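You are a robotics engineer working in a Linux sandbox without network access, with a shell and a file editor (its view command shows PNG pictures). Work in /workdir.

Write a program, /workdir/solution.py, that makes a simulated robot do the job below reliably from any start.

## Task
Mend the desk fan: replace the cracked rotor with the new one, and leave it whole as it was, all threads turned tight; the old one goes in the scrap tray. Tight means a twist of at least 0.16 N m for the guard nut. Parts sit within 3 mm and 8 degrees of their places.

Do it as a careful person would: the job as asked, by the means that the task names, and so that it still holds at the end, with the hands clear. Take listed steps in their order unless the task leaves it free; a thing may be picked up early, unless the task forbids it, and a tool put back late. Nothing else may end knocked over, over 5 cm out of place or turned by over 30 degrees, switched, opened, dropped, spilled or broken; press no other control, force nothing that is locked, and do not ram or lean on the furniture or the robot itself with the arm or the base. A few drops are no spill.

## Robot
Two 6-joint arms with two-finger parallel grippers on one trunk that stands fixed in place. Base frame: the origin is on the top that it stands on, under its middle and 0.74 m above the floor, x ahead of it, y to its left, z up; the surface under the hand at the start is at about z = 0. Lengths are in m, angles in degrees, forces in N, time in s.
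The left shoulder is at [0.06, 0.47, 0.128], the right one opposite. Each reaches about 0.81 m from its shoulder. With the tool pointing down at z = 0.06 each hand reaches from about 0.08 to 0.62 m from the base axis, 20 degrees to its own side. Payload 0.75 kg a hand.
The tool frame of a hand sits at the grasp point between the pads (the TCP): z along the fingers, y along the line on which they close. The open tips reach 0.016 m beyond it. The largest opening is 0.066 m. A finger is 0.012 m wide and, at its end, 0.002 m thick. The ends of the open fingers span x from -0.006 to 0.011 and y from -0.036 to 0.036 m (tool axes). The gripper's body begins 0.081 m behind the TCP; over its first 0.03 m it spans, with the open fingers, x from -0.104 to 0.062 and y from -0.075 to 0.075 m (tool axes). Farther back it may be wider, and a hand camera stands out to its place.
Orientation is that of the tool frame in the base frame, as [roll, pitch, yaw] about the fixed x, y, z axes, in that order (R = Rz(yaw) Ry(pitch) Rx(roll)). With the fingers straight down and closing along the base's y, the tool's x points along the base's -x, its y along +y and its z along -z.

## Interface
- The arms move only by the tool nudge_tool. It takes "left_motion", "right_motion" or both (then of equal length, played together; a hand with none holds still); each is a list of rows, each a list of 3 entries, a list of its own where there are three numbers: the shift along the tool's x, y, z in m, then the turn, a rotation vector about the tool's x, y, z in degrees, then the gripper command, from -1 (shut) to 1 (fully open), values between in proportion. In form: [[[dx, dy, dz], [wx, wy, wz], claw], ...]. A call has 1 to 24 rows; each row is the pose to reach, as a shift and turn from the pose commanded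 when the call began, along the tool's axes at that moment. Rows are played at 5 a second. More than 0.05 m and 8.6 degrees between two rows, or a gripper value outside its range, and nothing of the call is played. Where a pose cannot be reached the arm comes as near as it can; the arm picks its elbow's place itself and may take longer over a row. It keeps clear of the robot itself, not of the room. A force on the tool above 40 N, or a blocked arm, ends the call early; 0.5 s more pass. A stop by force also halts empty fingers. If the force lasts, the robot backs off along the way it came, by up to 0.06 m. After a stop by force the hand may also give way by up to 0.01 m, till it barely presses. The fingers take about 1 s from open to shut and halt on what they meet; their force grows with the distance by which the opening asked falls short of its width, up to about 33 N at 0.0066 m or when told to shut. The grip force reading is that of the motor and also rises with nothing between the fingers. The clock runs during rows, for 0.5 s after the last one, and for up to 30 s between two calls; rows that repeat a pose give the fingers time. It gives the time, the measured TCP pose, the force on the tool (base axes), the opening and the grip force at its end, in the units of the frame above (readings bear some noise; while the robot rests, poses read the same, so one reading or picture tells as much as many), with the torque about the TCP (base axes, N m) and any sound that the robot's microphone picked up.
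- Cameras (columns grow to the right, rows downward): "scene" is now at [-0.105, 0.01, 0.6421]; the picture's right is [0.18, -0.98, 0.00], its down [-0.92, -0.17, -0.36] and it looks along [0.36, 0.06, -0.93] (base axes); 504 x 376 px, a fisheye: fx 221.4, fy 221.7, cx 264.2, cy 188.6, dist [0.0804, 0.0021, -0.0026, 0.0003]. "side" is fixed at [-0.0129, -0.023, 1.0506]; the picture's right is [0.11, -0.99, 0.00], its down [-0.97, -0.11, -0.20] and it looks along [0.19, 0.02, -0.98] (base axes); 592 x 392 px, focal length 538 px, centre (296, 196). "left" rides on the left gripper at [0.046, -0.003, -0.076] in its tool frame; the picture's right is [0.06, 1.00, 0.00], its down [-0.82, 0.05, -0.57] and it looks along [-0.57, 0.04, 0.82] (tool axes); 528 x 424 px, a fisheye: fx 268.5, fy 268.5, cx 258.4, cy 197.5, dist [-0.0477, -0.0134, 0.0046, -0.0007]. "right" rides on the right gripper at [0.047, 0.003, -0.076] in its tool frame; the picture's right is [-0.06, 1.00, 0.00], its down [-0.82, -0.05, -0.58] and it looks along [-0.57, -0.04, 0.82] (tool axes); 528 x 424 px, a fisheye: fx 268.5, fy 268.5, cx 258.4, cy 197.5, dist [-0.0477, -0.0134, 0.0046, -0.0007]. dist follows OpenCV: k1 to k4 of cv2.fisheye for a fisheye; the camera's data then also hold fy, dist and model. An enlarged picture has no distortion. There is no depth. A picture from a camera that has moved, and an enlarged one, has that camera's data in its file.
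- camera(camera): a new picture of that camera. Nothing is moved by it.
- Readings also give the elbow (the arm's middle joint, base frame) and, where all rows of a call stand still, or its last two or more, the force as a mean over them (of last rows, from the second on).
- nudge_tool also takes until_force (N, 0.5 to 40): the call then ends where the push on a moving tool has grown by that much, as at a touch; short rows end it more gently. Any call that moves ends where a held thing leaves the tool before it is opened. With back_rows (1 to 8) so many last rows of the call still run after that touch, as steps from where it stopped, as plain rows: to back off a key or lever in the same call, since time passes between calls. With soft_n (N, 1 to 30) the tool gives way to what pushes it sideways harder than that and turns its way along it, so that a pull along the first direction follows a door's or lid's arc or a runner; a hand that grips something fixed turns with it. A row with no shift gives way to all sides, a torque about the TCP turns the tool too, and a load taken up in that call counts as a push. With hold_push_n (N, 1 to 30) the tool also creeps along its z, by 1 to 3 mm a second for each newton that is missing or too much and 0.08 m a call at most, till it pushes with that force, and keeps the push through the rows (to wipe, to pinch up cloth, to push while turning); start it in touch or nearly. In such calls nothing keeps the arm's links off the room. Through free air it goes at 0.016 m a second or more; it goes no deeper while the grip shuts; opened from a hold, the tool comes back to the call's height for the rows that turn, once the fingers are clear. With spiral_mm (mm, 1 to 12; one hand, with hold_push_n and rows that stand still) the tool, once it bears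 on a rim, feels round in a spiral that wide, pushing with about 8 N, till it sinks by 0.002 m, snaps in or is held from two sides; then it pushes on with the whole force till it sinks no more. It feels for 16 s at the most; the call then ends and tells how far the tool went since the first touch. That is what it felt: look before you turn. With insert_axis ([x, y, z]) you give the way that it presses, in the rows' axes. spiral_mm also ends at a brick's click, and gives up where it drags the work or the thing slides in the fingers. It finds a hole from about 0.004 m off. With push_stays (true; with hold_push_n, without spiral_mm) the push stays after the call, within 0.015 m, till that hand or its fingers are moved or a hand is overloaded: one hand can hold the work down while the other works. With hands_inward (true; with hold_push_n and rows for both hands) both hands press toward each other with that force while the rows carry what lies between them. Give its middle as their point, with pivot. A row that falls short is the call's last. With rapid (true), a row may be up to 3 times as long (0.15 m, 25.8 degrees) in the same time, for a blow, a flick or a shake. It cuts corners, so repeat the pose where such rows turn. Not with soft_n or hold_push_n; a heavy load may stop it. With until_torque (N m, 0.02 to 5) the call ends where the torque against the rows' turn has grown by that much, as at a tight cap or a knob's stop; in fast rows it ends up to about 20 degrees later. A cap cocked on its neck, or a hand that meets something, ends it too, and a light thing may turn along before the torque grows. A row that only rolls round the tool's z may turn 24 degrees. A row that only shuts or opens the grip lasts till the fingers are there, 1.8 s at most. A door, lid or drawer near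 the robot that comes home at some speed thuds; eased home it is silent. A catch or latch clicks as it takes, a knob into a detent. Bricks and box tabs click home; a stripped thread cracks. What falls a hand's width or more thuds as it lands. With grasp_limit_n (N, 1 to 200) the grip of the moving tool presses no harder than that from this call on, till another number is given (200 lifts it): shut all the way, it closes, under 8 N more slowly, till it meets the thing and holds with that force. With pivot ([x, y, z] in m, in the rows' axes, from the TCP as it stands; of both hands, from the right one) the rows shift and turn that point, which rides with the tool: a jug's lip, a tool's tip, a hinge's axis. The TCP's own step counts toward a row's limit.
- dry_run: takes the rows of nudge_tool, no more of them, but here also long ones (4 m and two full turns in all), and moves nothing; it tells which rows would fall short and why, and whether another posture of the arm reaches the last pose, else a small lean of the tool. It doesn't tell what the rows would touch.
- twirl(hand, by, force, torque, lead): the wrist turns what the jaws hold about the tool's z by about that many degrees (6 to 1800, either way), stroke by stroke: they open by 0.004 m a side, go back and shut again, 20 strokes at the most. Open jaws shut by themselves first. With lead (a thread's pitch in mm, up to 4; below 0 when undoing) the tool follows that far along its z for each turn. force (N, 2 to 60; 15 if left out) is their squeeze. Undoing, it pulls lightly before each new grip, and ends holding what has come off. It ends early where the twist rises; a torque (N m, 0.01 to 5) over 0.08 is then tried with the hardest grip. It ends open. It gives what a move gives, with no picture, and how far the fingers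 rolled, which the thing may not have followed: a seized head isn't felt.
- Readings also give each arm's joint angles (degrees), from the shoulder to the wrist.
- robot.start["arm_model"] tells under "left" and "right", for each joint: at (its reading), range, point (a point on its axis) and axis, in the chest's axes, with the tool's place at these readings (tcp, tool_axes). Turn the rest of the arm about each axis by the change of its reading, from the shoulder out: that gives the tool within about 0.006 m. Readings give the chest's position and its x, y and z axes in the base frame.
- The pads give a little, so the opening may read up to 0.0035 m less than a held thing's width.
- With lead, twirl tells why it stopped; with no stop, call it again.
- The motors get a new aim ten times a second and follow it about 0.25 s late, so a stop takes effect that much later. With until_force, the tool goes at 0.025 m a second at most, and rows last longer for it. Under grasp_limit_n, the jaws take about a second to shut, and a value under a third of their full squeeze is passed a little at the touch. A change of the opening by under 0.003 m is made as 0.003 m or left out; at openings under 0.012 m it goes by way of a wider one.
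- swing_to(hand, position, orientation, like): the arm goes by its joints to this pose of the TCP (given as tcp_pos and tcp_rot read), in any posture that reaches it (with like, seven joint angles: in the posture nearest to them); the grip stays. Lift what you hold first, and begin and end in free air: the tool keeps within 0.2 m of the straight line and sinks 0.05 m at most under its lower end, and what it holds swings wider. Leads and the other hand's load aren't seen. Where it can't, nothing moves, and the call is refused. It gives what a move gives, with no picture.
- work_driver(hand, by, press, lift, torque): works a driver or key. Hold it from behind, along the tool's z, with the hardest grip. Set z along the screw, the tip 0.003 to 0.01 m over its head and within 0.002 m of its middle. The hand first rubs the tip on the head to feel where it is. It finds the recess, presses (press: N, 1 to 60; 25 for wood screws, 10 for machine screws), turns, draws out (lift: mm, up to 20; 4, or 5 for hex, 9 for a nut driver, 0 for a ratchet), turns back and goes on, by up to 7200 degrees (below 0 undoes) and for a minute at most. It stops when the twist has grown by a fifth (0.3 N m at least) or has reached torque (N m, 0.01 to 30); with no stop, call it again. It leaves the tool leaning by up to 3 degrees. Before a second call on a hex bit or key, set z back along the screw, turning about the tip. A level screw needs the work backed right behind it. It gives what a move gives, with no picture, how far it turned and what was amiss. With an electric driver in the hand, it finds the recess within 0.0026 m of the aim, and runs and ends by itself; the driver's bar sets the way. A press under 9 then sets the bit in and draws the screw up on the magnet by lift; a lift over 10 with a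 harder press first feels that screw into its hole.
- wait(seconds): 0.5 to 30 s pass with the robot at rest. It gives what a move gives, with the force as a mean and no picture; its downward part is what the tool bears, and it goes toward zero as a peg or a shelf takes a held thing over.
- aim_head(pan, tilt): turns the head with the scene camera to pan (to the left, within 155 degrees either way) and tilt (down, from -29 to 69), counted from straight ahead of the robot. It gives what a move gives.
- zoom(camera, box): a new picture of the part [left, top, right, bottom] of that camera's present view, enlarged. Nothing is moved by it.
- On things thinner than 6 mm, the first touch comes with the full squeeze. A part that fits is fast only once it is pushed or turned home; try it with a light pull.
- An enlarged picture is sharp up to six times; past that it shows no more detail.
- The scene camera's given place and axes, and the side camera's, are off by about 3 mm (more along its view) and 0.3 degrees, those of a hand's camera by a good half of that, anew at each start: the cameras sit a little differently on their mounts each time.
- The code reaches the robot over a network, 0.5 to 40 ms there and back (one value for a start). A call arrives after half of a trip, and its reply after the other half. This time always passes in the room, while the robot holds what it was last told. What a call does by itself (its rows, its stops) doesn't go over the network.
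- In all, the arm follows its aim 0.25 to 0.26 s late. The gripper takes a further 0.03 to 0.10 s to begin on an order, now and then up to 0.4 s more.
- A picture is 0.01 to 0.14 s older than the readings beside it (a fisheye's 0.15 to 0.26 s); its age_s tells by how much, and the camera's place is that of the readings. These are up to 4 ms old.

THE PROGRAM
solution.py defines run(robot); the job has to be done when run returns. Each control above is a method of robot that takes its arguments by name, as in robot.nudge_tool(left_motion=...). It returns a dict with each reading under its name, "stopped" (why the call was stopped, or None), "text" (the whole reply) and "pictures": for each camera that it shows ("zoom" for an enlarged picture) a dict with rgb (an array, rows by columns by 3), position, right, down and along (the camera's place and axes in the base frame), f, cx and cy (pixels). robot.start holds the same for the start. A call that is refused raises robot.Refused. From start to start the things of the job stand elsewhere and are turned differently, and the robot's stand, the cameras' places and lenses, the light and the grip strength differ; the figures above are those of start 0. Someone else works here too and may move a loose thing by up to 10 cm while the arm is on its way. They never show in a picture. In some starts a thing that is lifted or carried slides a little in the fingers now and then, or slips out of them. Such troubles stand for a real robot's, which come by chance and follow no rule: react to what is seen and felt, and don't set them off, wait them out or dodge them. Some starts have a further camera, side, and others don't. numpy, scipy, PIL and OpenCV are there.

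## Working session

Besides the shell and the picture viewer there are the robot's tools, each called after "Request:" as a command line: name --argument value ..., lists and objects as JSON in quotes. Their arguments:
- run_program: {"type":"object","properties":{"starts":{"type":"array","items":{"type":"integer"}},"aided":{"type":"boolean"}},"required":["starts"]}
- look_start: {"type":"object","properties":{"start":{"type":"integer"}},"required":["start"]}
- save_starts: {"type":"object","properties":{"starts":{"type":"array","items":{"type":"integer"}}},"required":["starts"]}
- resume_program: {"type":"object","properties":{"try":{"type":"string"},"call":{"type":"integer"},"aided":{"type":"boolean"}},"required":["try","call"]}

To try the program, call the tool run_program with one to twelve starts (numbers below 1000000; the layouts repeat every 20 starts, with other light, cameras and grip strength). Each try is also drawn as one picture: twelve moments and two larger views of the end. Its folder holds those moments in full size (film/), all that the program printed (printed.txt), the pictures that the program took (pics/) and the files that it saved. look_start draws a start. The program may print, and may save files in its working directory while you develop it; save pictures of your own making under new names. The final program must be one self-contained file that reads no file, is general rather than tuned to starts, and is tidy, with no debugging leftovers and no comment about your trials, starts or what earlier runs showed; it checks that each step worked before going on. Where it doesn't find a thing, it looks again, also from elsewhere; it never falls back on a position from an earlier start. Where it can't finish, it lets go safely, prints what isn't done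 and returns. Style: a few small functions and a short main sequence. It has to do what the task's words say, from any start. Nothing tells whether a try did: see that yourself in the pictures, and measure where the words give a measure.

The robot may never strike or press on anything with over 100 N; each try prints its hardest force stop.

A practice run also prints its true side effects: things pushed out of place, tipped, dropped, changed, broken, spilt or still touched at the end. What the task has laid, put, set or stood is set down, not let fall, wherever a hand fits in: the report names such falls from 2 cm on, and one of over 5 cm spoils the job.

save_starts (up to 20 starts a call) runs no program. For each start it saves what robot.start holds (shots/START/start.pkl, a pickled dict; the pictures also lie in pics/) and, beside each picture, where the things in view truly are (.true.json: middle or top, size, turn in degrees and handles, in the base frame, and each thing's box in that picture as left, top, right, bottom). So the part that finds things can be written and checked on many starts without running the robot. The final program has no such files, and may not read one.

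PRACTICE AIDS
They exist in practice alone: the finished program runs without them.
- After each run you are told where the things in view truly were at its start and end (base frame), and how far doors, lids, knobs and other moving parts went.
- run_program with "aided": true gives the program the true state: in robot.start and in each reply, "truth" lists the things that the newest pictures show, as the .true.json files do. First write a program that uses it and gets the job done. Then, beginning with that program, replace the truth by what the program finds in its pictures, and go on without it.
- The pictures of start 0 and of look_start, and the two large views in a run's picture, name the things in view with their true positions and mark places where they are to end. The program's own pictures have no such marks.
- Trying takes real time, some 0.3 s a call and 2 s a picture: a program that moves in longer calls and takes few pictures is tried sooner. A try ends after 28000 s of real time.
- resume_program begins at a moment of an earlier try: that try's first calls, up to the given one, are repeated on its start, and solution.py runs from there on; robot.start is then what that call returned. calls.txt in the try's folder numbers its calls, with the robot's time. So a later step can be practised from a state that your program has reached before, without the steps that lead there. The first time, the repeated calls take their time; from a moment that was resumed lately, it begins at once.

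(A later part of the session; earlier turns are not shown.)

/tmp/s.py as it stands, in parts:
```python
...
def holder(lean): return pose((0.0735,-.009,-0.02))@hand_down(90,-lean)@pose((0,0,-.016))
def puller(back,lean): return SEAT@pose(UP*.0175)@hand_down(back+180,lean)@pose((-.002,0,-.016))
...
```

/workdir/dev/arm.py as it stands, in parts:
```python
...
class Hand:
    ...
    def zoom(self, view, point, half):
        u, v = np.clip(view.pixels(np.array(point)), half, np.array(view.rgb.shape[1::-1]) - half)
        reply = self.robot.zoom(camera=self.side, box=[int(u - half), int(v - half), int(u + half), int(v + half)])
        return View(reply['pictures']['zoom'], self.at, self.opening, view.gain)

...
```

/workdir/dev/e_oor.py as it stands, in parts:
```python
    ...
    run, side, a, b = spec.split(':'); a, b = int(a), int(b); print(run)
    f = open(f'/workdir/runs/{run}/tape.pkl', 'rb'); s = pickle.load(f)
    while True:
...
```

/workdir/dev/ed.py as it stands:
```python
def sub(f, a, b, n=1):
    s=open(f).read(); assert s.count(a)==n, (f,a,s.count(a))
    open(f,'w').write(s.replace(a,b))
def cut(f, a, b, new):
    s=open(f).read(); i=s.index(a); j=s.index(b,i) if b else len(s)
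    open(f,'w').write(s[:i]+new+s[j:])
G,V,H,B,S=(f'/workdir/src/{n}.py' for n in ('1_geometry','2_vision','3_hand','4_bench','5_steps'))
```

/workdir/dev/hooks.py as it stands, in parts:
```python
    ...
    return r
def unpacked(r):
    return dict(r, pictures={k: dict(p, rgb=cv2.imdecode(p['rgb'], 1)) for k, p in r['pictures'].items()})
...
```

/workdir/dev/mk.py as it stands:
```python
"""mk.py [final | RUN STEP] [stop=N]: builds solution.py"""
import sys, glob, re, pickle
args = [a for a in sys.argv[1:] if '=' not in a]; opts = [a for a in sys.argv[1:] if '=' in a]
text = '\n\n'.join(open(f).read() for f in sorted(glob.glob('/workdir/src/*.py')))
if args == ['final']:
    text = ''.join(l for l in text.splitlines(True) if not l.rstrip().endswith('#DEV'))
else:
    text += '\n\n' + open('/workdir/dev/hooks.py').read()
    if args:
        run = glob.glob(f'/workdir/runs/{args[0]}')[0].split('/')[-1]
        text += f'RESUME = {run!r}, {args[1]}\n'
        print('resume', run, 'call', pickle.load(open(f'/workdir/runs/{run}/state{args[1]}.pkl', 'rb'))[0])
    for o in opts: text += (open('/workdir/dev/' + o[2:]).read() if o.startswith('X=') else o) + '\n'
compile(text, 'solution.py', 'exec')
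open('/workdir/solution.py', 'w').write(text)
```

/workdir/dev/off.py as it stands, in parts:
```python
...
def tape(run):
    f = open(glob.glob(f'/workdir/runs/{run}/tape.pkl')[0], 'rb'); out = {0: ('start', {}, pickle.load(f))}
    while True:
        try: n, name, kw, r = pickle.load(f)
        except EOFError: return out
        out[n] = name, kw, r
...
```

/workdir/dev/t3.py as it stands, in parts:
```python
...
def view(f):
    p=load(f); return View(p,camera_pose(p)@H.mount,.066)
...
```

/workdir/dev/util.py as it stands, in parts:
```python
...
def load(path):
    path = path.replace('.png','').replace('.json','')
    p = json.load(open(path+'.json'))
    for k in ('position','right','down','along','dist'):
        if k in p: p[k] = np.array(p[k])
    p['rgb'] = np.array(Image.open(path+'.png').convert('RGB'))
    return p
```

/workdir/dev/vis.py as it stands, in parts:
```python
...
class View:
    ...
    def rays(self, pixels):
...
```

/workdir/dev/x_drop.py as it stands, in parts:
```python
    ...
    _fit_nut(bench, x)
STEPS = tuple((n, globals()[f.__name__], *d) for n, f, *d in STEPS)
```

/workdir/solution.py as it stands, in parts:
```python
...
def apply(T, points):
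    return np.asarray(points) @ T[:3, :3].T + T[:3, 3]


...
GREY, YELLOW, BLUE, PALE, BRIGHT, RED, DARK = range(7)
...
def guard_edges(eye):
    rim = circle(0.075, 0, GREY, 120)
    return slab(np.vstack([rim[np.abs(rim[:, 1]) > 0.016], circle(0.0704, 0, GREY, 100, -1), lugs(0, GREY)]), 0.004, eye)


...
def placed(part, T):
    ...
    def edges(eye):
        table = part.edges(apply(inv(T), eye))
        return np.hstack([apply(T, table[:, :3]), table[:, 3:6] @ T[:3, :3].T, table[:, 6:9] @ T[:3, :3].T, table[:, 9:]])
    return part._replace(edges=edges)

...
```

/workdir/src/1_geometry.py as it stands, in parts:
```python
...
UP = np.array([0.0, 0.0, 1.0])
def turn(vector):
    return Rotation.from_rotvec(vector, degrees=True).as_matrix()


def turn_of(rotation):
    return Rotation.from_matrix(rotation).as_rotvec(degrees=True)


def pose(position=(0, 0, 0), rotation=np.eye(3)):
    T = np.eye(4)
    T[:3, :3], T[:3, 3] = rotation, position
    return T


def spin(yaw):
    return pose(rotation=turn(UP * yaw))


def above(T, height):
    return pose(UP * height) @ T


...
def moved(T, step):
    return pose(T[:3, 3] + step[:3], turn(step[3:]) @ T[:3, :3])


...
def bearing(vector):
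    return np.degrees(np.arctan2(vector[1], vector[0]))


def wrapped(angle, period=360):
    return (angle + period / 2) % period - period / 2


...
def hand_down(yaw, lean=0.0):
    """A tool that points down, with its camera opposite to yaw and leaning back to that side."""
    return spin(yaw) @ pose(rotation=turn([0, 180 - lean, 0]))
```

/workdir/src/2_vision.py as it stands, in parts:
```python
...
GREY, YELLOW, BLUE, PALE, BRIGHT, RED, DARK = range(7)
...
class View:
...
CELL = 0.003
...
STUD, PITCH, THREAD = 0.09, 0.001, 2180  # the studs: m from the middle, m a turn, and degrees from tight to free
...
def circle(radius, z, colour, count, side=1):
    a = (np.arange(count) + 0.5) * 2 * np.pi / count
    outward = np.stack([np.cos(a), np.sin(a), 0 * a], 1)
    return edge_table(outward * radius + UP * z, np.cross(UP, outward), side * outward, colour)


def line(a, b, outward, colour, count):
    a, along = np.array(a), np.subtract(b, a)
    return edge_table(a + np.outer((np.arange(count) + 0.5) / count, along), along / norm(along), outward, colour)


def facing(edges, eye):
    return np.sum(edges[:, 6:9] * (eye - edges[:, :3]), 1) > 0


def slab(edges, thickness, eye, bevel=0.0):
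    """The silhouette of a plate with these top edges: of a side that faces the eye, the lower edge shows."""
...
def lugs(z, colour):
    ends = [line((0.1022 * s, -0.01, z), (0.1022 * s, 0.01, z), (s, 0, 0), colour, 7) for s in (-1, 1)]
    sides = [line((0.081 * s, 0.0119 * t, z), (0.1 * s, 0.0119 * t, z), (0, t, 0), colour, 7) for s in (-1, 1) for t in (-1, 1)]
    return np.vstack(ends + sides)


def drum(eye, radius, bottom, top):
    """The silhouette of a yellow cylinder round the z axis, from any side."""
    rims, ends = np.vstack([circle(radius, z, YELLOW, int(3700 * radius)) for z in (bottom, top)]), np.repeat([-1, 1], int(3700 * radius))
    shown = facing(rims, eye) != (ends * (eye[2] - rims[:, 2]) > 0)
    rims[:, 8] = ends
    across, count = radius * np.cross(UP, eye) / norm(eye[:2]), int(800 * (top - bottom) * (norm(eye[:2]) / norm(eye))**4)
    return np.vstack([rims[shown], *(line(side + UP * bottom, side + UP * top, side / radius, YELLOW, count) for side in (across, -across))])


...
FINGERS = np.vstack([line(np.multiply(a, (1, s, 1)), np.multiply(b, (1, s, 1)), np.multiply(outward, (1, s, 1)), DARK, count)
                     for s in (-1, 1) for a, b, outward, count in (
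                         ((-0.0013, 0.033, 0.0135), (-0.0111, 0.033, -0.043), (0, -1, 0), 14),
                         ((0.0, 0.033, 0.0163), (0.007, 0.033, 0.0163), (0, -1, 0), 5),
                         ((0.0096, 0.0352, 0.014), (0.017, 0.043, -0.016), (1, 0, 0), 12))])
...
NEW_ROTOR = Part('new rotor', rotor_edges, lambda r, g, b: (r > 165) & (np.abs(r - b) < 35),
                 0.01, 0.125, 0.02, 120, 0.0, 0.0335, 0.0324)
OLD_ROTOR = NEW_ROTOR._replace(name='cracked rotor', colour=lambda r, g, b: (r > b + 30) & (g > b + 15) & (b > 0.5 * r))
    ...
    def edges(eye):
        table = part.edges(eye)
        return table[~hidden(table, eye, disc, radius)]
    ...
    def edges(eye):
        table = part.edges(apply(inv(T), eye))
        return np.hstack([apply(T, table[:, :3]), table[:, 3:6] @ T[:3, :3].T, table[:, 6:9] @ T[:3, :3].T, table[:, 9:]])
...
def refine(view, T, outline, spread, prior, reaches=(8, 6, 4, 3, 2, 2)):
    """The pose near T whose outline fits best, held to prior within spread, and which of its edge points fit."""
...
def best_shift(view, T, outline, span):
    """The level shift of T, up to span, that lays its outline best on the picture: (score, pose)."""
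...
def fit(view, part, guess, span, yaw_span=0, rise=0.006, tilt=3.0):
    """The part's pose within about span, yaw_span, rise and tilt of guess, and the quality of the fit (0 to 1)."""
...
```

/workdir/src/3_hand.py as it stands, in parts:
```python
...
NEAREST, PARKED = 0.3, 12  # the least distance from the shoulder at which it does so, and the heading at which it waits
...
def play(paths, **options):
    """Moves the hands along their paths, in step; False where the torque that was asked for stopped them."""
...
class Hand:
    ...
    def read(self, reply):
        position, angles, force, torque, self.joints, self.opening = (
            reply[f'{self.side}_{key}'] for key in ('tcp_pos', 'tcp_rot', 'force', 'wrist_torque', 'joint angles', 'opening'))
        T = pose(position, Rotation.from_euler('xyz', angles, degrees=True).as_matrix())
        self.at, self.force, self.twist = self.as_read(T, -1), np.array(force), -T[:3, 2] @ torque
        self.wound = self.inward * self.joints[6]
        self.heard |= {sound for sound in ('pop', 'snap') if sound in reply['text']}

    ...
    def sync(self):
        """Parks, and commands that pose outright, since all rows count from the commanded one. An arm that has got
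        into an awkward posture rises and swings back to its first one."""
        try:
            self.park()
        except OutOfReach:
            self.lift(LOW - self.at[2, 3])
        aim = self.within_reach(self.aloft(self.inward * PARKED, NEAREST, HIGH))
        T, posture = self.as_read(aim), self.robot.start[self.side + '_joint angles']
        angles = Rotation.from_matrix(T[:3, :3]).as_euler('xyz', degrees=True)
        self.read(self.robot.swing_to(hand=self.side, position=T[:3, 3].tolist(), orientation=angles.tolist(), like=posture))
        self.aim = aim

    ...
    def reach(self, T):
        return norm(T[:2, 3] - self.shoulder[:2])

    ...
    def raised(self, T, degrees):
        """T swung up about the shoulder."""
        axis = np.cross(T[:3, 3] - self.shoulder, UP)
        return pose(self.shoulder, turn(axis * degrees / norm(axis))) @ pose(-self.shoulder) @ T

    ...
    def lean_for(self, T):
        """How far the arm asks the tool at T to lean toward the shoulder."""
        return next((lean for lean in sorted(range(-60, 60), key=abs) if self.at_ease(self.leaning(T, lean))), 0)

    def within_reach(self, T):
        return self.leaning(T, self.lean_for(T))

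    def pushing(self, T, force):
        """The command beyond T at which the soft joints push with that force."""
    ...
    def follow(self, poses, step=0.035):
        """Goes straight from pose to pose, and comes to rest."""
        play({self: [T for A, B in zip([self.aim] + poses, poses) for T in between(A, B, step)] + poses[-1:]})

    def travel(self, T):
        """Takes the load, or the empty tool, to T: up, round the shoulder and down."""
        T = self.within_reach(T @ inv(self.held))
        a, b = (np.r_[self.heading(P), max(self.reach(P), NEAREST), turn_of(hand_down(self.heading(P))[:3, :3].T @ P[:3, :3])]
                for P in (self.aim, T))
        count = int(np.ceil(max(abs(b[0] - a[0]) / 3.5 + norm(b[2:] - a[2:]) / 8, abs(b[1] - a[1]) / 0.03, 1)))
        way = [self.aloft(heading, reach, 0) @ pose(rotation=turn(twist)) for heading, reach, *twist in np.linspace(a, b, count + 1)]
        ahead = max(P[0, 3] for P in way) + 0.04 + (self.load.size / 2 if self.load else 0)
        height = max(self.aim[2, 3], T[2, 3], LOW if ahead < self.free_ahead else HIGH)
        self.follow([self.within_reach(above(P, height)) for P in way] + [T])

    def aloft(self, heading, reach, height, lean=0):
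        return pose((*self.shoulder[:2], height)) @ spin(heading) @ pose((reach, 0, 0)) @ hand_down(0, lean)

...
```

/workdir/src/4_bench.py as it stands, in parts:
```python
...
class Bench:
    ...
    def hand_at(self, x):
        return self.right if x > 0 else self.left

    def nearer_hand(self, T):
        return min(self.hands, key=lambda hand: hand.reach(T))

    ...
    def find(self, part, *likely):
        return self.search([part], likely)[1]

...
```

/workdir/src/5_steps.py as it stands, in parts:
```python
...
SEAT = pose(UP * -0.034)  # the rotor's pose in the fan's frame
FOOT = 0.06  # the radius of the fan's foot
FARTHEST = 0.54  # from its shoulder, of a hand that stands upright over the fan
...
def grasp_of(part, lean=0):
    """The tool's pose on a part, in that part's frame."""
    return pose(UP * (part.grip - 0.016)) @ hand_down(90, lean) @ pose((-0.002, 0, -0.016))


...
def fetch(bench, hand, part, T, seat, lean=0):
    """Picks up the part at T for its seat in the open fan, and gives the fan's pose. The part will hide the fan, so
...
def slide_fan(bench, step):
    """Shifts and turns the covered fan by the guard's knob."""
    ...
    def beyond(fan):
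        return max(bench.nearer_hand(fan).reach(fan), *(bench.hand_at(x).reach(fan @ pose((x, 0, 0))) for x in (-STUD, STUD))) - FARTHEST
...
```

```bash
cd /workdir; for f in src/*.py; do awk -v f=$f 'length>122 && !/#DEV$/ {print f":"FNR": "$0}' $f; done
```

```text
src/2_vision.py:9:     return np.vstack([grey / 45, (np.minimum(r, g) - b) / 72, (b - g) / 35, (r + g) / 100, (r + g + b) / 150, (r - g) / 40, -g / 70])
src/2_vision.py:70:         finger = (np.abs(back[..., 1]) > self.opening / 2 - 0.002) & (front[..., 2] < np.maximum(0.025 - 0.8 * outside, -0.005))
src/2_vision.py:75: TABLE = np.stack(np.meshgrid(np.arange(-0.21, 0.68, CELL), np.arange(-0.68, 0.68, CELL), [0.0], indexing='ij'), -1)[:, :, 0]
src/2_vision.py:138:     sides = [line((0.081 * s, 0.0119 * t, z), (0.1 * s, 0.0119 * t, z), (0, t, 0), colour, 7) for s in (-1, 1) for t in (-1, 1)]
src/2_vision.py:144:     rims, ends = np.vstack([circle(radius, z, YELLOW, int(3700 * radius)) for z in (bottom, top)]), np.repeat([-1, 1], int(3700 * radius))
src/2_vision.py:148:     return np.vstack([rims[shown], *(line(side + UP * bottom, side + UP * top, side / radius, YELLOW, count) for side in (across, -across))])
src/2_vision.py:154:     return edges[~np.any((norm(rays[..., :2], axis=-1) < radius + 0.0005) & (rays[..., 2] > bottom) & (rays[..., 2] < top), 0)]
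src/2_vision.py:177:     return np.vstack([rim[np.abs(rim[:, 1]) > 0.016], inner[facing(inner, eye)], slab(lugs(-0.004, BLUE), 0.008, eye, 0.0015)])
src/2_vision.py:212: FINGERS = np.vstack([line(np.multiply(a, (1, s, 1)), np.multiply(b, (1, s, 1)), np.multiply(outward, (1, s, 1)), DARK, count)
src/2_vision.py:340:         starts = sorted((best_shift(view, above(guess, z) @ spin(yaw), part.edges, span) for yaw in yaws), key=lambda s: -s[0])
src/3_hand.py:56:         fingers, fitting = refine(view, self.at, lambda eye: FINGERS, [0.003] * 3 + [0.05] * 3, self.at, (14, 10, 6, 4, 3, 2))
src/3_hand.py:62:             reply[f'{self.side}_{key}'] for key in ('tcp_pos', 'tcp_rot', 'force', 'wrist_torque', 'joint angles', 'opening'))
src/3_hand.py:82:         self.read(self.robot.swing_to(hand=self.side, position=T[:3, 3].tolist(), orientation=angles.tolist(), like=posture))
src/3_hand.py:159:         a, b = (np.r_[self.heading(P), max(self.reach(P), NEAREST), turn_of(hand_down(self.heading(P))[:3, :3].T @ P[:3, :3])]
src/3_hand.py:162:         way = [self.aloft(heading, reach, 0) @ pose(rotation=turn(twist)) for heading, reach, *twist in np.linspace(a, b, count + 1)]
src/3_hand.py:202:             self.follow([self.raised(self.aim, np.degrees(-0.004 / self.reach(self.at))) if step < 3 else above(self.aim, -0.004)])
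src/3_hand.py:222:         return play({self: [self.aim @ pose(axis + UP * pitch * a / 360, turn(UP * a)) @ pose(-axis) for a in angles]}, **options)
src/3_hand.py:267:                 T, quality = max((T, quality), fit(view, self.load, guess, 0.008, 6, 0.005, 6), key=lambda found: found[1])
src/4_bench.py:61:         reply = self.robot.zoom(camera=view.hand.side if view.hand else 'scene', box=[u - half, v - half, u + half, v + half])
src/4_bench.py:69:             T, quality = fit(close, shape, guess, shape.slack, shape.period // 2, *((0.0075, 12) if tilt.any() else (0.004, 1)))
src/5_steps.py:11: BULK = np.array([*product(np.linspace(-0.115, 0.062, 5), (-0.075, 0, 0.075), (-0.066, -0.13)), (0, 0.03, 0.01), (0, -0.03, 0.01)])
src/5_steps.py:145:         return max(bench.nearer_hand(fan).reach(fan), *(bench.hand_at(x).reach(fan @ pose((x, 0, 0))) for x in (-STUD, STUD))) - FARTHEST
src/5_steps.py:148:         slide_fan(bench, min(steps, key=lambda s: 5 * max(beyond(moved(bench.fan, s)), -0.015) + norm([*s[:2], s[5] / 600])))
src/5_steps.py:168:     tipped = pose((*hand.at[:2, 3], lug[2, 3] + rise), lug[:3, :3] @ turn([0, -np.sign(x) * np.degrees(rise / (STUD + FOOT)), 0]))
src/5_steps.py:396:     wall, hub = pose((0.0725, -0.009, -0.019)) @ hand_down(90, -40) @ pose(-UP * 0.016), SEAT @ spin(-32) @ grasp_of(OLD_ROTOR, 25)
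src/5_steps.py:397:     pairs = [(spin(a) @ wall, spin(a) @ hub) for a in (-60, 30, -40, -120) if abs(wrapped(bearing(bench.fan[:, 0]) + a + 138)) < 48]
src/5_steps.py:398:     return min(pairs, key=lambda pair: sum(hand.lean_for(above(bench.fan @ T, 0.02))**2 for hand, T in zip((bench.right, bench.left), pair)))
src/5_steps.py:416:     start, hold, pull, puller.heard = puller.at, holder.aim, puller.pushing(puller.aim, puller.force * [0.5, 0.5, 0]), set()
src/5_steps.py:418:         play({holder: [holder.pushing(hold, -min(force + 4, 17) * UP)] * 2, puller: [puller.pushing(pull, force * UP)] * 2})
src/5_steps.py:469:     fan = fetch(bench, hand, NEW_ROTOR, bench.find(NEW_ROTOR, above(bench.fan @ SEAT, 0.008)), seat, np.clip(150 * (hand.reach(bench.fan) - 0.5), 0, 20))
```

```bash
cd /workdir; cp -r src bak/src071; cat > /tmp/e.py <<'EOF'
exec(open('dev/ed.py').read())
sub(V, """    return np.vstack([grey / 45, (np.minimum(r, g) - b) / 72, (b - g) / 35, (r + g) / 100, (r + g + b) / 150, (r - g) / 40, -g / 70])
""", """    yellow = np.minimum(r, g) - b
    return np.vstack([grey / 45, yellow / 72, (b - g) / 35, (r + g) / 100, (r + g + b) / 150, (r - g) / 40, -g / 70])
""", 1)
sub(V, """        finger = (np.abs(back[..., 1]) > self.opening / 2 - 0.002) & (front[..., 2] < np.maximum(0.025 - 0.8 * outside, -0.005))
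""", """        finger = np.abs(back[..., 1]) > self.opening / 2 - 0.002
        finger &= front[..., 2] < np.maximum(0.025 - 0.8 * outside, -0.005)
""", 1)
sub(V, """TABLE = np.stack(np.meshgrid(np.arange(-0.21, 0.68, CELL), np.arange(-0.68, 0.68, CELL), [0.0], indexing='ij'), -1)[:, :, 0]
""", """TABLE = np.dstack(np.meshgrid(np.arange(-0.21, 0.68, CELL), np.arange(-0.68, 0.68, CELL), [0.0], indexing='ij'))
""", 1)
sub(V, """    sides = [line((0.081 * s, 0.0119 * t, z), (0.1 * s, 0.0119 * t, z), (0, t, 0), colour, 7) for s in (-1, 1) for t in (-1, 1)]
""", """    sides = [line((0.081 * s, 0.0119 * t, z), (0.1 * s, 0.0119 * t, z), (0, t, 0), colour, 7)
             for s, t in product((-1, 1), repeat=2)]
""", 1)
sub(V, """    rims, ends = np.vstack([circle(radius, z, YELLOW, int(3700 * radius)) for z in (bottom, top)]), np.repeat([-1, 1], int(3700 * radius))
""", """    rims = np.vstack([circle(radius, z, YELLOW, int(3700 * radius)) for z in (bottom, top)])
    ends = np.repeat([-1, 1], len(rims) // 2)
""", 1)
sub(V, """    across, count = radius * np.cross(UP, eye) / norm(eye[:2]), int(800 * (top - bottom) * (norm(eye[:2]) / norm(eye))**4)
    return np.vstack([rims[shown], *(line(side + UP * bottom, side + UP * top, side / radius, YELLOW, count) for side in (across, -across))])
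""", """    across = radius * np.cross(UP, eye) / norm(eye[:2])
    count = int(800 * (top - bottom) * (norm(eye[:2]) / norm(eye))**4)
    flanks = [line(side + UP * bottom, side + UP * top, side / radius, YELLOW, count) for side in (across, -across)]
    return np.vstack([rims[shown], *flanks])
""", 1)
sub(V, """    return edges[~np.any((norm(rays[..., :2], axis=-1) < radius + 0.0005) & (rays[..., 2] > bottom) & (rays[..., 2] < top), 0)]
""", """    inside = (norm(rays[..., :2], axis=-1) < radius + 0.0005) & (rays[..., 2] > bottom) & (rays[..., 2] < top)
    return edges[~inside.any(0)]
""", 1)
sub(V, """    return np.vstack([rim[np.abs(rim[:, 1]) > 0.016], inner[facing(inner, eye)], slab(lugs(-0.004, BLUE), 0.008, eye, 0.0015)])
""", """    ears = slab(lugs(-0.004, BLUE), 0.008, eye, 0.0015)
    return np.vstack([rim[np.abs(rim[:, 1]) > 0.016], inner[facing(inner, eye)], ears])
""", 1)
sub(V, """FINGERS = np.vstack([line(np.multiply(a, (1, s, 1)), np.multiply(b, (1, s, 1)), np.multiply(outward, (1, s, 1)), DARK, count)
""", """FINGERS = np.vstack([line(*np.multiply([a, b, outward], (1, s, 1)), DARK, count)
""", 1)
sub(V, """        starts = sorted((best_shift(view, above(guess, z) @ spin(yaw), part.edges, span) for yaw in yaws), key=lambda s: -s[0])
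        fits += [refine(view, T, part.edges, spread, pose(guess[:3, 3], T[:3, :3])) for _, T in starts[:2]]
""", """        shifted = [best_shift(view, above(guess, z) @ spin(yaw), part.edges, span) for yaw in yaws]
        for _, T in sorted(shifted, key=lambda found: -found[0])[:2]:
            fits.append(refine(view, T, part.edges, spread, pose(guess[:3, 3], T[:3, :3])))
""", 1)
sub(H, """        fingers, fitting = refine(view, self.at, lambda eye: FINGERS, [0.003] * 3 + [0.05] * 3, self.at, (14, 10, 6, 4, 3, 2))
""", """        spread, reaches = [0.003] * 3 + [0.05] * 3, (14, 10, 6, 4, 3, 2)
        fingers, fitting = refine(view, self.at, lambda eye: FINGERS, spread, self.at, reaches)
""", 1)
sub(H, """        position, angles, force, torque, self.joints, self.opening = (
            reply[f'{self.side}_{key}'] for key in ('tcp_pos', 'tcp_rot', 'force', 'wrist_torque', 'joint angles', 'opening'))
""", """        keys = 'tcp_pos', 'tcp_rot', 'force', 'wrist_torque', 'joint angles', 'opening'
        position, angles, force, torque, self.joints, self.opening = (reply[f'{self.side}_{key}'] for key in keys)
""", 1)
sub(H, """        angles = Rotation.from_matrix(T[:3, :3]).as_euler('xyz', degrees=True)
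        self.read(self.robot.swing_to(hand=self.side, position=T[:3, 3].tolist(), orientation=angles.tolist(), like=posture))
""", """        angles = Rotation.from_matrix(T[:3, :3]).as_euler('xyz', degrees=True).tolist()
        self.read(self.robot.swing_to(hand=self.side, position=T[:3, 3].tolist(), orientation=angles, like=posture))
""", 1)
sub(H, """    def travel(self, T):
        \"\"\"Takes the load, or the empty tool, to T: up, round the shoulder and down.\"\"\"
        T = self.within_reach(T @ inv(self.held))
        a, b = (np.r_[self.heading(P), max(self.reach(P), NEAREST), turn_of(hand_down(self.heading(P))[:3, :3].T @ P[:3, :3])]
                for P in (self.aim, T))
""", """    def polar(self, T):
        \"\"\"The heading and reach at which the hand travels to T, and its turn from straight down.\"\"\"
        heading = self.heading(T)
        return np.r_[heading, max(self.reach(T), NEAREST), turn_of(hand_down(heading)[:3, :3].T @ T[:3, :3])]

    def travel(self, T):
        \"\"\"Takes the load, or the empty tool, to T: up, round the shoulder and down.\"\"\"
        T = self.within_reach(T @ inv(self.held))
        a, b = self.polar(self.aim), self.polar(T)
""", 1)
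sub(H, """        way = [self.aloft(heading, reach, 0) @ pose(rotation=turn(twist)) for heading, reach, *twist in np.linspace(a, b, count + 1)]
""", """        way = [self.aloft(*p[:2], 0) @ pose(rotation=turn(p[2:])) for p in np.linspace(a, b, count + 1)]
""", 1)
sub(H, """            self.follow([self.raised(self.aim, np.degrees(-0.004 / self.reach(self.at))) if step < 3 else above(self.aim, -0.004)])
""", """            swing = np.degrees(-0.004 / self.reach(self.at))
            self.follow([self.raised(self.aim, swing) if step < 3 else above(self.aim, -0.004)])
""", 1)
sub(H, """        return play({self: [self.aim @ pose(axis + UP * pitch * a / 360, turn(UP * a)) @ pose(-axis) for a in angles]}, **options)
""", """        path = [self.aim @ pose(axis + UP * pitch * a / 360, turn(UP * a)) @ pose(-axis) for a in angles]
        return play({self: path}, **options)
""", 1)
sub(H, """                T, quality = max((T, quality), fit(view, self.load, guess, 0.008, 6, 0.005, 6), key=lambda found: found[1])
""", """                found = fit(view, self.load, guess, 0.008, 6, 0.005, 6)
                T, quality = found if found[1] > quality else (T, quality)
""", 1)
sub(B, """        reply = self.robot.zoom(camera=view.hand.side if view.hand else 'scene', box=[u - half, v - half, u + half, v + half])
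""", """        camera = view.hand.side if view.hand else 'scene'
        reply = self.robot.zoom(camera=camera, box=[u - half, v - half, u + half, v + half])
""", 1)
sub(B, """            T, quality = fit(close, shape, guess, shape.slack, shape.period // 2, *((0.0075, 12) if tilt.any() else (0.004, 1)))
""", """            leeway = (0.0075, 12) if tilt.any() else (0.004, 1)
            T, quality = fit(close, shape, guess, shape.slack, shape.period // 2, *leeway)
""", 1)
sub(S, """BULK = np.array([*product(np.linspace(-0.115, 0.062, 5), (-0.075, 0, 0.075), (-0.066, -0.13)), (0, 0.03, 0.01), (0, -0.03, 0.01)])
""", """BULK = np.array([*product(np.linspace(-0.115, 0.062, 5), (-0.075, 0, 0.075), (-0.066, -0.13)),
                 (0, 0.03, 0.01), (0, -0.03, 0.01)])
""", 1)
sub(S, """        return max(bench.nearer_hand(fan).reach(fan), *(bench.hand_at(x).reach(fan @ pose((x, 0, 0))) for x in (-STUD, STUD))) - FARTHEST
    if beyond(bench.fan) > 0:
        steps = [np.array([0.007 * x, 0.007 * y, 0, 0, 0, 4 * a]) for x, y, a in product(range(-4, 5), repeat=3)]
        slide_fan(bench, min(steps, key=lambda s: 5 * max(beyond(moved(bench.fan, s)), -0.015) + norm([*s[:2], s[5] / 600])))
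""", """        to_studs = [bench.hand_at(x).reach(fan @ pose((x, 0, 0))) for x in (-STUD, STUD)]
        return max(bench.nearer_hand(fan).reach(fan), *to_studs) - FARTHEST

    def cost(step):
        return 5 * max(beyond(moved(bench.fan, step)), -0.015) + norm([*step[:2], step[5] / 600])

    if beyond(bench.fan) > 0:
        steps = [np.array([0.007 * x, 0.007 * y, 0, 0, 0, 4 * a]) for x, y, a in product(range(-4, 5), repeat=3)]
        slide_fan(bench, min(steps, key=cost))
""", 1)
sub(S, """    tipped = pose((*hand.at[:2, 3], lug[2, 3] + rise), lug[:3, :3] @ turn([0, -np.sign(x) * np.degrees(rise / (STUD + FOOT)), 0]))
    standing, hanging = (fit(view, part, T, 0.01, 18, 0.004, 3)[1] for T in (lug, tipped))
""", """    slope = -np.sign(x) * np.degrees(rise / (STUD + FOOT))
    dragged = pose((*hand.at[:2, 3], lug[2, 3] + rise), lug[:3, :3] @ turn([0, slope, 0]))
    standing, hanging = (fit(view, part, T, 0.01, 18, 0.004, 3)[1] for T in (lug, dragged))
""", 1)
sub(S, """    wall, hub = pose((0.0725, -0.009, -0.019)) @ hand_down(90, -40) @ pose(-UP * 0.016), SEAT @ spin(-32) @ grasp_of(OLD_ROTOR, 25)
    pairs = [(spin(a) @ wall, spin(a) @ hub) for a in (-60, 30, -40, -120) if abs(wrapped(bearing(bench.fan[:, 0]) + a + 138)) < 48]
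    return min(pairs, key=lambda pair: sum(hand.lean_for(above(bench.fan @ T, 0.02))**2 for hand, T in zip((bench.right, bench.left), pair)))
""", """    def strain(pair):
        return sum(hand.lean_for(above(bench.fan @ T, 0.02))**2 for hand, T in zip((bench.right, bench.left), pair))

    wall = pose((0.0725, -0.009, -0.019)) @ hand_down(90, -40) @ pose(-UP * 0.016)
    hub = SEAT @ spin(-32) @ grasp_of(OLD_ROTOR, 25)
    sides = [spin(a) for a in (-60, 30, -40, -120) if abs(wrapped(bearing(bench.fan[:, 0]) + a + 138)) < 48]
    return min(((side @ wall, side @ hub) for side in sides), key=strain)
""", 1)
sub(S, """    start, hold, pull, puller.heard = puller.at, holder.aim, puller.pushing(puller.aim, puller.force * [0.5, 0.5, 0]), set()
    for force in range(2, 50, 3):
        play({holder: [holder.pushing(hold, -min(force + 4, 17) * UP)] * 2, puller: [puller.pushing(pull, force * UP)] * 2})
""", """    start, hold, pull = puller.at, holder.aim, puller.pushing(puller.aim, puller.force * [0.5, 0.5, 0])
    puller.heard = set()
    for force in range(2, 50, 3):
        down, up = holder.pushing(hold, -min(force + 4, 17) * UP), puller.pushing(pull, force * UP)
        play({holder: [down] * 2, puller: [up] * 2})
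""", 1)
sub(S, """    fan = fetch(bench, hand, NEW_ROTOR, bench.find(NEW_ROTOR, above(bench.fan @ SEAT, 0.008)), seat, np.clip(150 * (hand.reach(bench.fan) - 0.5), 0, 20))
""", """    lean = np.clip(150 * (hand.reach(bench.fan) - 0.5), 0, 20)
    fan = fetch(bench, hand, NEW_ROTOR, bench.find(NEW_ROTOR, above(bench.fan @ SEAT, 0.008)), seat, lean)
""", 1)
EOF
python3 /tmp/e.py;  for f in src/*.py; do awk -v f=$f 'length>120 && !/#DEV$/ {print f":"FNR": "$0}' $f; done
cat > dev/same.py <<'EOF'
"""same.py RUN...: replays tapes with the present src and tells whether it makes the same calls"""
import sys, glob, pickle, numpy as np, cv2, json
text = '\n\n'.join(open(f).read() for f in sorted(glob.glob('/workdir/src/*.py'))) + '\n\n' + open('/workdir/dev/hooks.py').read()
def flat(x):
    if isinstance(x, dict): return [v for k in sorted(x) for v in flat(x[k])]
    if isinstance(x, (list, tuple)): return [v for y in x for v in flat(y)]
    return [x if not isinstance(x, str) else hash(x) % 1000]
for run in sys.argv[1:]:
    ns = {'__name__': 'new', 'print': lambda *a, **k: None}; exec(compile(text, 'new', 'exec'), ns)
    file = open(f'/workdir/runs/{run}/tape.pkl', 'rb'); first = pickle.load(file); worst = [0]
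    class Fake:
        live = False; time = 0; truth = []; aided = 'truth' in first
        class Refused(Exception): pass
        def __init__(s): s.start = ns['unpacked'](first); s.n = 0
        def __getattr__(s, name):
            def call(**kw):
                s.n, nm, old, r = pickle.load(file)
                a, b = flat(kw), flat(old)
                if nm != name or len(a) != len(b): print(run, 'DIFFERS at', s.n, nm, name); raise SystemExit
                worst[0] = max(worst[0], np.abs(np.subtract(a, b)).max())
                return ns['unpacked'](r)
            return call
    ns['TAPE'] = f = Fake(); ns['QUIET'] = True; ns['log_fit'] = lambda *a: None
    try: ns['_run'](f)
    except SystemExit: pass
    print(run, 'calls', f.n, 'worst', worst[0], flush=True)
EOF
timeout 570 python3 dev/same.py 070_start45 070_start48 070_start47
```

```text
src/2_vision.py:178:     return slab(np.vstack([rim[np.abs(rim[:, 1]) > 0.016], circle(0.0704, 0, GREY, 100, -1), lugs(0, GREY)]), 0.004, eye)
src/2_vision.py:256:         return np.hstack([apply(T, table[:, :3]), table[:, 3:6] @ T[:3, :3].T, table[:, 6:9] @ T[:3, :3].T, table[:, 9:]])
src/5_steps.py:402:     """The right hand's grasp on the housing's wall, clear of the lugs and the switch, and the left hand's on the hub."""
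070_start45 calls 776 worst 0
070_start48 calls 751 worst 0
070_start47 calls 811 worst 0
```

```bash
cd /workdir; cat > /tmp/e.py <<'EOF'
exec(open('dev/ed.py').read())
sub(V, """    rim = circle(0.075, 0, GREY, 120)
    return slab(np.vstack([rim[np.abs(rim[:, 1]) > 0.016], circle(0.0704, 0, GREY, 100, -1), lugs(0, GREY)]), 0.004, eye)
""", """    rim, inner = circle(0.075, 0, GREY, 120), circle(0.0704, 0, GREY, 100, -1)
    return slab(np.vstack([rim[np.abs(rim[:, 1]) > 0.016], inner, lugs(0, GREY)]), 0.004, eye)
""", 1)
sub(V, """        table = part.edges(apply(inv(T), eye))
        return np.hstack([apply(T, table[:, :3]), table[:, 3:6] @ T[:3, :3].T, table[:, 6:9] @ T[:3, :3].T, table[:, 9:]])
""", """        points, tangents, outward, colours = np.hsplit(part.edges(apply(inv(T), eye)), (3, 6, 9))
        return np.hstack([apply(T, points), tangents @ T[:3, :3].T, outward @ T[:3, :3].T, colours])
""", 1)
sub(S, """The right hand's grasp on the housing's wall, clear of the lugs and the switch, and the left hand's on the hub.""", """The right hand's grasp on the housing's wall, clear of lugs and switch, and the left hand's on the hub.""", 1)
EOF
python3 /tmp/e.py; timeout 400 python3 dev/same.py 070_start44; cp -r src bak/src072; python3 dev/mk.py final; cp solution.py bak/final072.py; awk 'length>120' solution.py; grep -c "" solution.py; tail -32 solution.py
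```

```text
070_start44 calls 702 worst 0
1367
STEPS = (('taking the right nut off', remove_nut, STUD), ('taking the left nut off', remove_nut, -STUD),
         ('taking the guard off', remove_guard), ('scrapping the cracked rotor', scrap_rotor),
         ('fitting the new rotor', fit_rotor), ('fitting the guard', fit_guard),
         ('doing up the right nut', fit_nut, STUD), ('doing up the left nut', fit_nut, -STUD),
         ('leaving the fan in its place', put_back))


def works(bench, name, action, *details):
    try:
        action(bench, *details)
        return True
    except (Trouble, bench.robot.Refused) as trouble:
        print(f'Trouble in {name}: {trouble}')
        return False


def attempt(bench, name, step, *details):
    """Tries a step up to five times, each time with free hands and a new look at the fan."""
    for _ in range(5):
        if works(bench, name, Bench.find_fan) and works(bench, name, step, *details):
            return True
        any(works(bench, 'clearing away', clear_away) for _ in range(3))
    return False


def run(robot):
    bench = Bench(robot)
    for done, step in enumerate(STEPS):
        if not attempt(bench, *step):
            print('Not done:', ', '.join(name for name, *_ in STEPS[done:]))
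            return
    print('The fan is mended.')
```

Request:
run_program --starts '[1100,1201,1302,1403,1504,1605,1706,1807,1908,2009]'

```text
start 1100: the program ran to its end; ended at 1069 s after 704 calls; force stops 0; side effects: none; picture: runs/072_start1100/film.png
truly, at the start (base frame, m): desk fan middle [0.182, -0.021, 0.053], turned -96.0 degrees; fan guard middle [0.182, -0.021, 0.104], turned -96.0 degrees; new rotor middle [0.123, -0.294, 0.014], turned -73.0 degrees; guard nut middle [0.192, 0.068, 0.106], turned -96.0 degrees; guard nut middle [0.172, -0.111, 0.106], turned -96.0 degrees; cracked rotor middle [0.181, -0.023, 0.078], turned -96.0 degrees; scrap tray top [0.173, 0.269, 0.004], turned -82.0 degrees; leaflet middle [0.475, 0.102, 0.133], turned -76.0 degrees; scrap tray middle [0.173, 0.269, 0.015], turned -82.0 degrees
truly, at the end (base frame, m): desk fan middle [0.162, -0.015, 0.053], turned -103.0 degrees; fan guard middle [0.163, -0.014, 0.104], turned -103.0 degrees; new rotor middle [0.161, -0.017, 0.078], turned -76.0 degrees; guard nut middle [0.182, 0.073, 0.107], turned 37.0 degrees; guard nut middle [0.143, -0.102, 0.107], turned -12.0 degrees; cracked rotor middle [0.175, 0.269, 0.018], turned -144.0 degrees; scrap tray top [0.172, 0.268, 0.004], turned -82.0 degrees; scrap tray middle [0.172, 0.268, 0.015], turned -82.0 degrees; leaflet middle [0.475, 0.102, 0.133], turned -76.0 degrees
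The fan is mended.

start 1201: the program ran to its end; ended at 1088 s after 742 calls; force stops 0; side effects: none; picture: runs/072_start1201/film.png
truly, at the start (base frame, m): desk fan middle [0.292, 0.001, 0.053], turned -127.0 degrees; fan guard middle [0.292, 0.001, 0.104], turned -127.0 degrees; new rotor middle [0.252, -0.238, 0.014], turned -105.0 degrees; guard nut middle [0.346, 0.073, 0.106], turned -127.0 degrees; guard nut middle [0.237, -0.07, 0.106], turned -127.0 degrees; cracked rotor middle [0.289, 0.001, 0.078], turned -127.0 degrees; scrap tray top [0.26, 0.326, 0.004], turned -105.0 degrees; scrap tray middle [0.26, 0.326, 0.015], turned -105.0 degrees; leaflet middle [0.596, 0.017, 0.133], turned -92.0 degrees
truly, at the end (base frame, m): desk fan middle [0.289, 0.013, 0.053], turned -133.0 degrees; fan guard middle [0.29, 0.014, 0.104], turned -134.0 degrees; new rotor middle [0.287, 0.011, 0.078], turned -97.0 degrees; guard nut middle [0.351, 0.078, 0.107], turned 12.0 degrees; guard nut middle [0.227, -0.052, 0.107], turned -17.0 degrees; cracked rotor middle [0.258, 0.335, 0.018], turned 143.0 degrees; scrap tray top [0.26, 0.326, 0.004], turned -105.0 degrees; scrap tray middle [0.26, 0.326, 0.015], turned -105.0 degrees
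Trouble in fitting the guard: the guard is not where it was
The fan is mended.

start 1302: the program ran to its end; ended at 1104 s after 740 calls; force stops 1, the hardest at 40 N; side effects: none; picture: runs/072_start1302/film.png
truly, at the start (base frame, m): desk fan middle [0.278, -0.084, 0.053], turned -112.0 degrees; fan guard middle [0.278, -0.084, 0.104], turned -112.0 degrees; new rotor middle [0.443, -0.346, 0.014], turned -153.0 degrees; guard nut middle [0.312, -0.001, 0.106], turned -112.0 degrees; guard nut middle [0.244, -0.168, 0.106], turned -112.0 degrees; cracked rotor middle [0.276, -0.085, 0.078], turned -112.0 degrees; scrap tray top [0.21, 0.25, 0.004], turned -99.0 degrees; leaflet middle [0.529, -0.003, 0.133], turned -91.0 degrees; scrap tray middle [0.21, 0.25, 0.015], turned -99.0 degrees
truly, at the end (base frame, m): desk fan middle [0.287, -0.074, 0.053], turned -108.0 degrees; fan guard middle [0.287, -0.074, 0.104], turned -108.0 degrees; new rotor middle [0.285, -0.075, 0.078], turned -105.0 degrees; guard nut middle [0.314, 0.012, 0.107], turned 84.0 degrees; guard nut middle [0.259, -0.16, 0.107], turned 20.0 degrees; cracked rotor middle [0.207, 0.252, 0.018], turned -136.0 degrees; scrap tray top [0.211, 0.249, 0.004], turned -99.0 degrees; scrap tray middle [0.211, 0.249, 0.015], turned -99.0 degrees
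Trouble in scrapping the cracked rotor: stopped in row 2 (left hand): the force on the tool passed its limit at 40 N (the readings are from after the stop); the commanded pose is now the measured one
The fan is mended.

start 1403: the program ran to its end; ended at 1081 s after 707 calls; force stops 0; side effects: none; picture: runs/072_start1403/film.png
truly, at the start (base frame, m): desk fan middle [0.201, -0.033, 0.053], turned -74.0 degrees; fan guard middle [0.201, -0.033, 0.104], turned -74.0 degrees; new rotor middle [0.147, -0.27, 0.014], turned -13.0 degrees; guard nut middle [0.177, 0.054, 0.106], turned -74.0 degrees; guard nut middle [0.226, -0.119, 0.106], turned -74.0 degrees; cracked rotor middle [0.2, -0.035, 0.078], turned -74.0 degrees; scrap tray top [0.199, 0.239, 0.004], turned -123.0 degrees; leaflet middle [0.51, 0.028, 0.133], turned -97.0 degrees; scrap tray middle [0.199, 0.239, 0.015], turned -123.0 degrees
truly, at the end (base frame, m): desk fan middle [0.208, -0.026, 0.053], turned -70.0 degrees; fan guard middle [0.207, -0.027, 0.104], turned -70.0 degrees; new rotor middle [0.209, -0.027, 0.078], turned -5.0 degrees; guard nut middle [0.176, 0.059, 0.106], turned 64.0 degrees; guard nut middle [0.239, -0.11, 0.107], turned 19.0 degrees; cracked rotor middle [0.197, 0.235, 0.018], turned 0.0 degrees; scrap tray top [0.199, 0.239, 0.004], turned -123.0 degrees; scrap tray middle [0.199, 0.239, 0.015], turned -123.0 degrees
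The fan is mended.

start 1504: the program ran to its end; ended at 1086 s after 737 calls; force stops 0; side effects: none; picture: runs/072_start1504/film.png
truly, at the start (base frame, m): desk fan middle [0.343, -0.041, 0.053], turned -76.0 degrees; fan guard middle [0.343, -0.041, 0.104], turned -76.0 degrees; new rotor middle [0.203, -0.321, 0.014], turned -124.0 degrees; guard nut middle [0.322, 0.046, 0.106], turned -76.0 degrees; guard nut middle [0.364, -0.129, 0.106], turned -76.0 degrees; cracked rotor middle [0.342, -0.043, 0.078], turned -76.0 degrees; scrap tray top [0.194, 0.219, 0.004], turned -109.0 degrees; scrap tray middle [0.194, 0.219, 0.015], turned -109.0 degrees; leaflet middle [0.587, -0.12, 0.133], turned -93.0 degrees
truly, at the end (base frame, m): desk fan middle [0.351, -0.037, 0.053], turned -76.0 degrees; fan guard middle [0.352, -0.037, 0.104], turned -76.0 degrees; new rotor middle [0.349, -0.038, 0.078], turned -109.0 degrees; guard nut middle [0.329, 0.05, 0.107], turned 28.0 degrees; guard nut middle [0.374, -0.124, 0.107], turned 63.0 degrees; cracked rotor middle [0.193, 0.221, 0.018], turned -106.0 degrees; scrap tray top [0.194, 0.219, 0.004], turned -109.0 degrees; scrap tray middle [0.194, 0.219, 0.015], turned -109.0 degrees; leaflet middle [0.587, -0.12, 0.133], turned -93.0 degrees
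Trouble in fitting the new rotor: the new rotor is not where it was
The fan is mended.

start 1605: the program ran to its end; ended at 1086 s after 729 calls; force stops 0; side effects: none; picture: runs/072_start1605/film.png
truly, at the start (base frame, m): desk fan middle [0.368, -0.021, 0.053], turned -95.0 degrees; fan guard middle [0.368, -0.021, 0.104], turned -95.0 degrees; new rotor middle [0.352, -0.235, 0.014], turned -92.0 degrees; guard nut middle [0.376, 0.069, 0.106], turned -95.0 degrees; guard nut middle [0.361, -0.111, 0.106], turned -95.0 degrees; cracked rotor middle [0.366, -0.022, 0.078], turned -95.0 degrees; scrap tray top [0.219, 0.24, 0.004], turned -83.0 degrees; scrap tray middle [0.219, 0.24, 0.015], turned -83.0 degrees; leaflet middle [0.606, -0.013, 0.133], turned -94.0 degrees
truly, at the end (base frame, m): desk fan middle [0.358, -0.04, 0.053], turned -96.0 degrees; fan guard middle [0.359, -0.039, 0.104], turned -96.0 degrees; new rotor middle [0.357, -0.042, 0.078], turned -79.0 degrees; guard nut middle [0.367, 0.05, 0.107], turned 22.0 degrees; guard nut middle [0.349, -0.129, 0.107], turned 39.0 degrees; cracked rotor middle [0.218, 0.239, 0.018], turned -93.0 degrees; scrap tray top [0.221, 0.238, 0.004], turned -83.0 degrees; scrap tray middle [0.221, 0.238, 0.015], turned -83.0 degrees
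The fan is mended.

start 1706: the program ran to its end; ended at 1132 s after 730 calls; force stops 0; side effects: none; picture: runs/072_start1706/film.png
truly, at the start (base frame, m): desk fan middle [0.274, -0.044, 0.053], turned -140.0 degrees; fan guard middle [0.274, -0.044, 0.104], turned -140.0 degrees; new rotor middle [0.306, -0.29, 0.014], turned -31.0 degrees; guard nut middle [0.343, 0.014, 0.106], turned -140.0 degrees; guard nut middle [0.205, -0.102, 0.106], turned -140.0 degrees; cracked rotor middle [0.272, -0.044, 0.078], turned -140.0 degrees; scrap tray top [0.237, 0.246, 0.004], turned -123.0 degrees; leaflet middle [0.553, 0.049, 0.133], turned -87.0 degrees; scrap tray middle [0.237, 0.246, 0.015], turned -123.0 degrees
truly, at the end (base frame, m): desk fan middle [0.274, -0.033, 0.053], turned -143.0 degrees; fan guard middle [0.274, -0.033, 0.104], turned -143.0 degrees; new rotor middle [0.276, -0.034, 0.078], turned -7.0 degrees; guard nut middle [0.346, 0.022, 0.107], turned -9.0 degrees; guard nut middle [0.202, -0.087, 0.107], turned -2.0 degrees; cracked rotor middle [0.238, 0.247, 0.018], turned 174.0 degrees; scrap tray top [0.239, 0.244, 0.004], turned -123.0 degrees; scrap tray middle [0.239, 0.244, 0.015], turned -123.0 degrees
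The fan is mended.

start 1807: the program ran to its end; ended at 1058 s after 703 calls; force stops 0; side effects: none; picture: runs/072_start1807/film.png
truly, at the start (base frame, m): desk fan middle [0.301, -0.021, 0.053], turned -90.0 degrees; fan guard middle [0.301, -0.021, 0.104], turned -90.0 degrees; new rotor middle [0.3, -0.237, 0.014], turned -80.0 degrees; guard nut middle [0.301, 0.069, 0.106], turned -90.0 degrees; guard nut middle [0.3, -0.111, 0.106], turned -90.0 degrees; cracked rotor middle [0.299, -0.023, 0.078], turned -90.0 degrees; scrap tray top [0.286, 0.254, 0.004], turned -111.0 degrees; leaflet middle [0.511, -0.151, 0.133], turned -88.0 degrees; scrap tray middle [0.286, 0.254, 0.015], turned -111.0 degrees
truly, at the end (base frame, m): desk fan middle [0.306, -0.021, 0.053], turned -88.0 degrees; fan guard middle [0.306, -0.021, 0.104], turned -88.0 degrees; new rotor middle [0.305, -0.023, 0.078], turned -61.0 degrees; guard nut middle [0.303, 0.069, 0.107], turned 18.0 degrees; guard nut middle [0.309, -0.111, 0.107], turned 46.0 degrees; cracked rotor middle [0.289, 0.25, 0.018], turned -37.0 degrees; scrap tray top [0.286, 0.254, 0.004], turned -111.0 degrees; scrap tray middle [0.286, 0.254, 0.015], turned -111.0 degrees; leaflet middle [0.511, -0.151, 0.133], turned -88.0 degrees
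The fan is mended.

start 1908: the program ran to its end; ended at 1061 s after 701 calls; force stops 0; side effects: none; picture: runs/072_start1908/film.png
truly, at the start (base frame, m): desk fan middle [0.206, 0.027, 0.053], turned -97.0 degrees; fan guard middle [0.206, 0.027, 0.104], turned -97.0 degrees; new rotor middle [0.168, -0.251, 0.014], turned -37.0 degrees; guard nut middle [0.216, 0.117, 0.106], turned -97.0 degrees; guard nut middle [0.196, -0.062, 0.106], turned -97.0 degrees; cracked rotor middle [0.204, 0.026, 0.078], turned -97.0 degrees; scrap tray top [0.265, 0.325, 0.004], turned -94.0 degrees; scrap tray middle [0.265, 0.325, 0.015], turned -94.0 degrees; leaflet middle [0.524, -0.015, 0.133], turned -96.0 degrees
truly, at the end (base frame, m): desk fan middle [0.205, 0.027, 0.053], turned -95.0 degrees; fan guard middle [0.206, 0.027, 0.104], turned -94.0 degrees; new rotor middle [0.206, 0.024, 0.078], turned -31.0 degrees; guard nut middle [0.213, 0.116, 0.107], turned 43.0 degrees; guard nut middle [0.198, -0.063, 0.107], turned 58.0 degrees; cracked rotor middle [0.262, 0.328, 0.018], turned -122.0 degrees; scrap tray top [0.265, 0.325, 0.004], turned -94.0 degrees; scrap tray middle [0.265, 0.325, 0.015], turned -94.0 degrees
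The fan is mended.

start 2009: the program ran to its end; ended at 1038 s after 695 calls; force stops 0; side effects: none; picture: runs/072_start2009/film.png
truly, at the start (base frame, m): desk fan middle [0.308, -0.007, 0.053], turned -62.0 degrees; fan guard middle [0.308, -0.007, 0.104], turned -62.0 degrees; new rotor middle [0.284, -0.256, 0.014], turned -79.0 degrees; guard nut middle [0.265, 0.072, 0.106], turned -62.0 degrees; guard nut middle [0.35, -0.087, 0.106], turned -62.0 degrees; cracked rotor middle [0.307, -0.01, 0.078], turned -62.0 degrees; scrap tray top [0.227, 0.279, 0.004], turned -98.0 degrees; scrap tray middle [0.227, 0.279, 0.015], turned -98.0 degrees; leaflet middle [0.586, 0.089, 0.133], turned -96.0 degrees
truly, at the end (base frame, m): desk fan middle [0.306, 0.0, 0.053], turned -55.0 degrees; fan guard middle [0.306, 0.001, 0.104], turned -55.0 degrees; new rotor middle [0.306, -0.003, 0.078], turned -55.0 degrees; guard nut middle [0.254, 0.073, 0.107], turned 41.0 degrees; guard nut middle [0.358, -0.074, 0.107], turned 76.0 degrees; cracked rotor middle [0.225, 0.285, 0.018], turned -134.0 degrees; scrap tray top [0.228, 0.278, 0.004], turned -98.0 degrees; scrap tray middle [0.228, 0.278, 0.015], turned -98.0 degrees
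The fan is mended.
```

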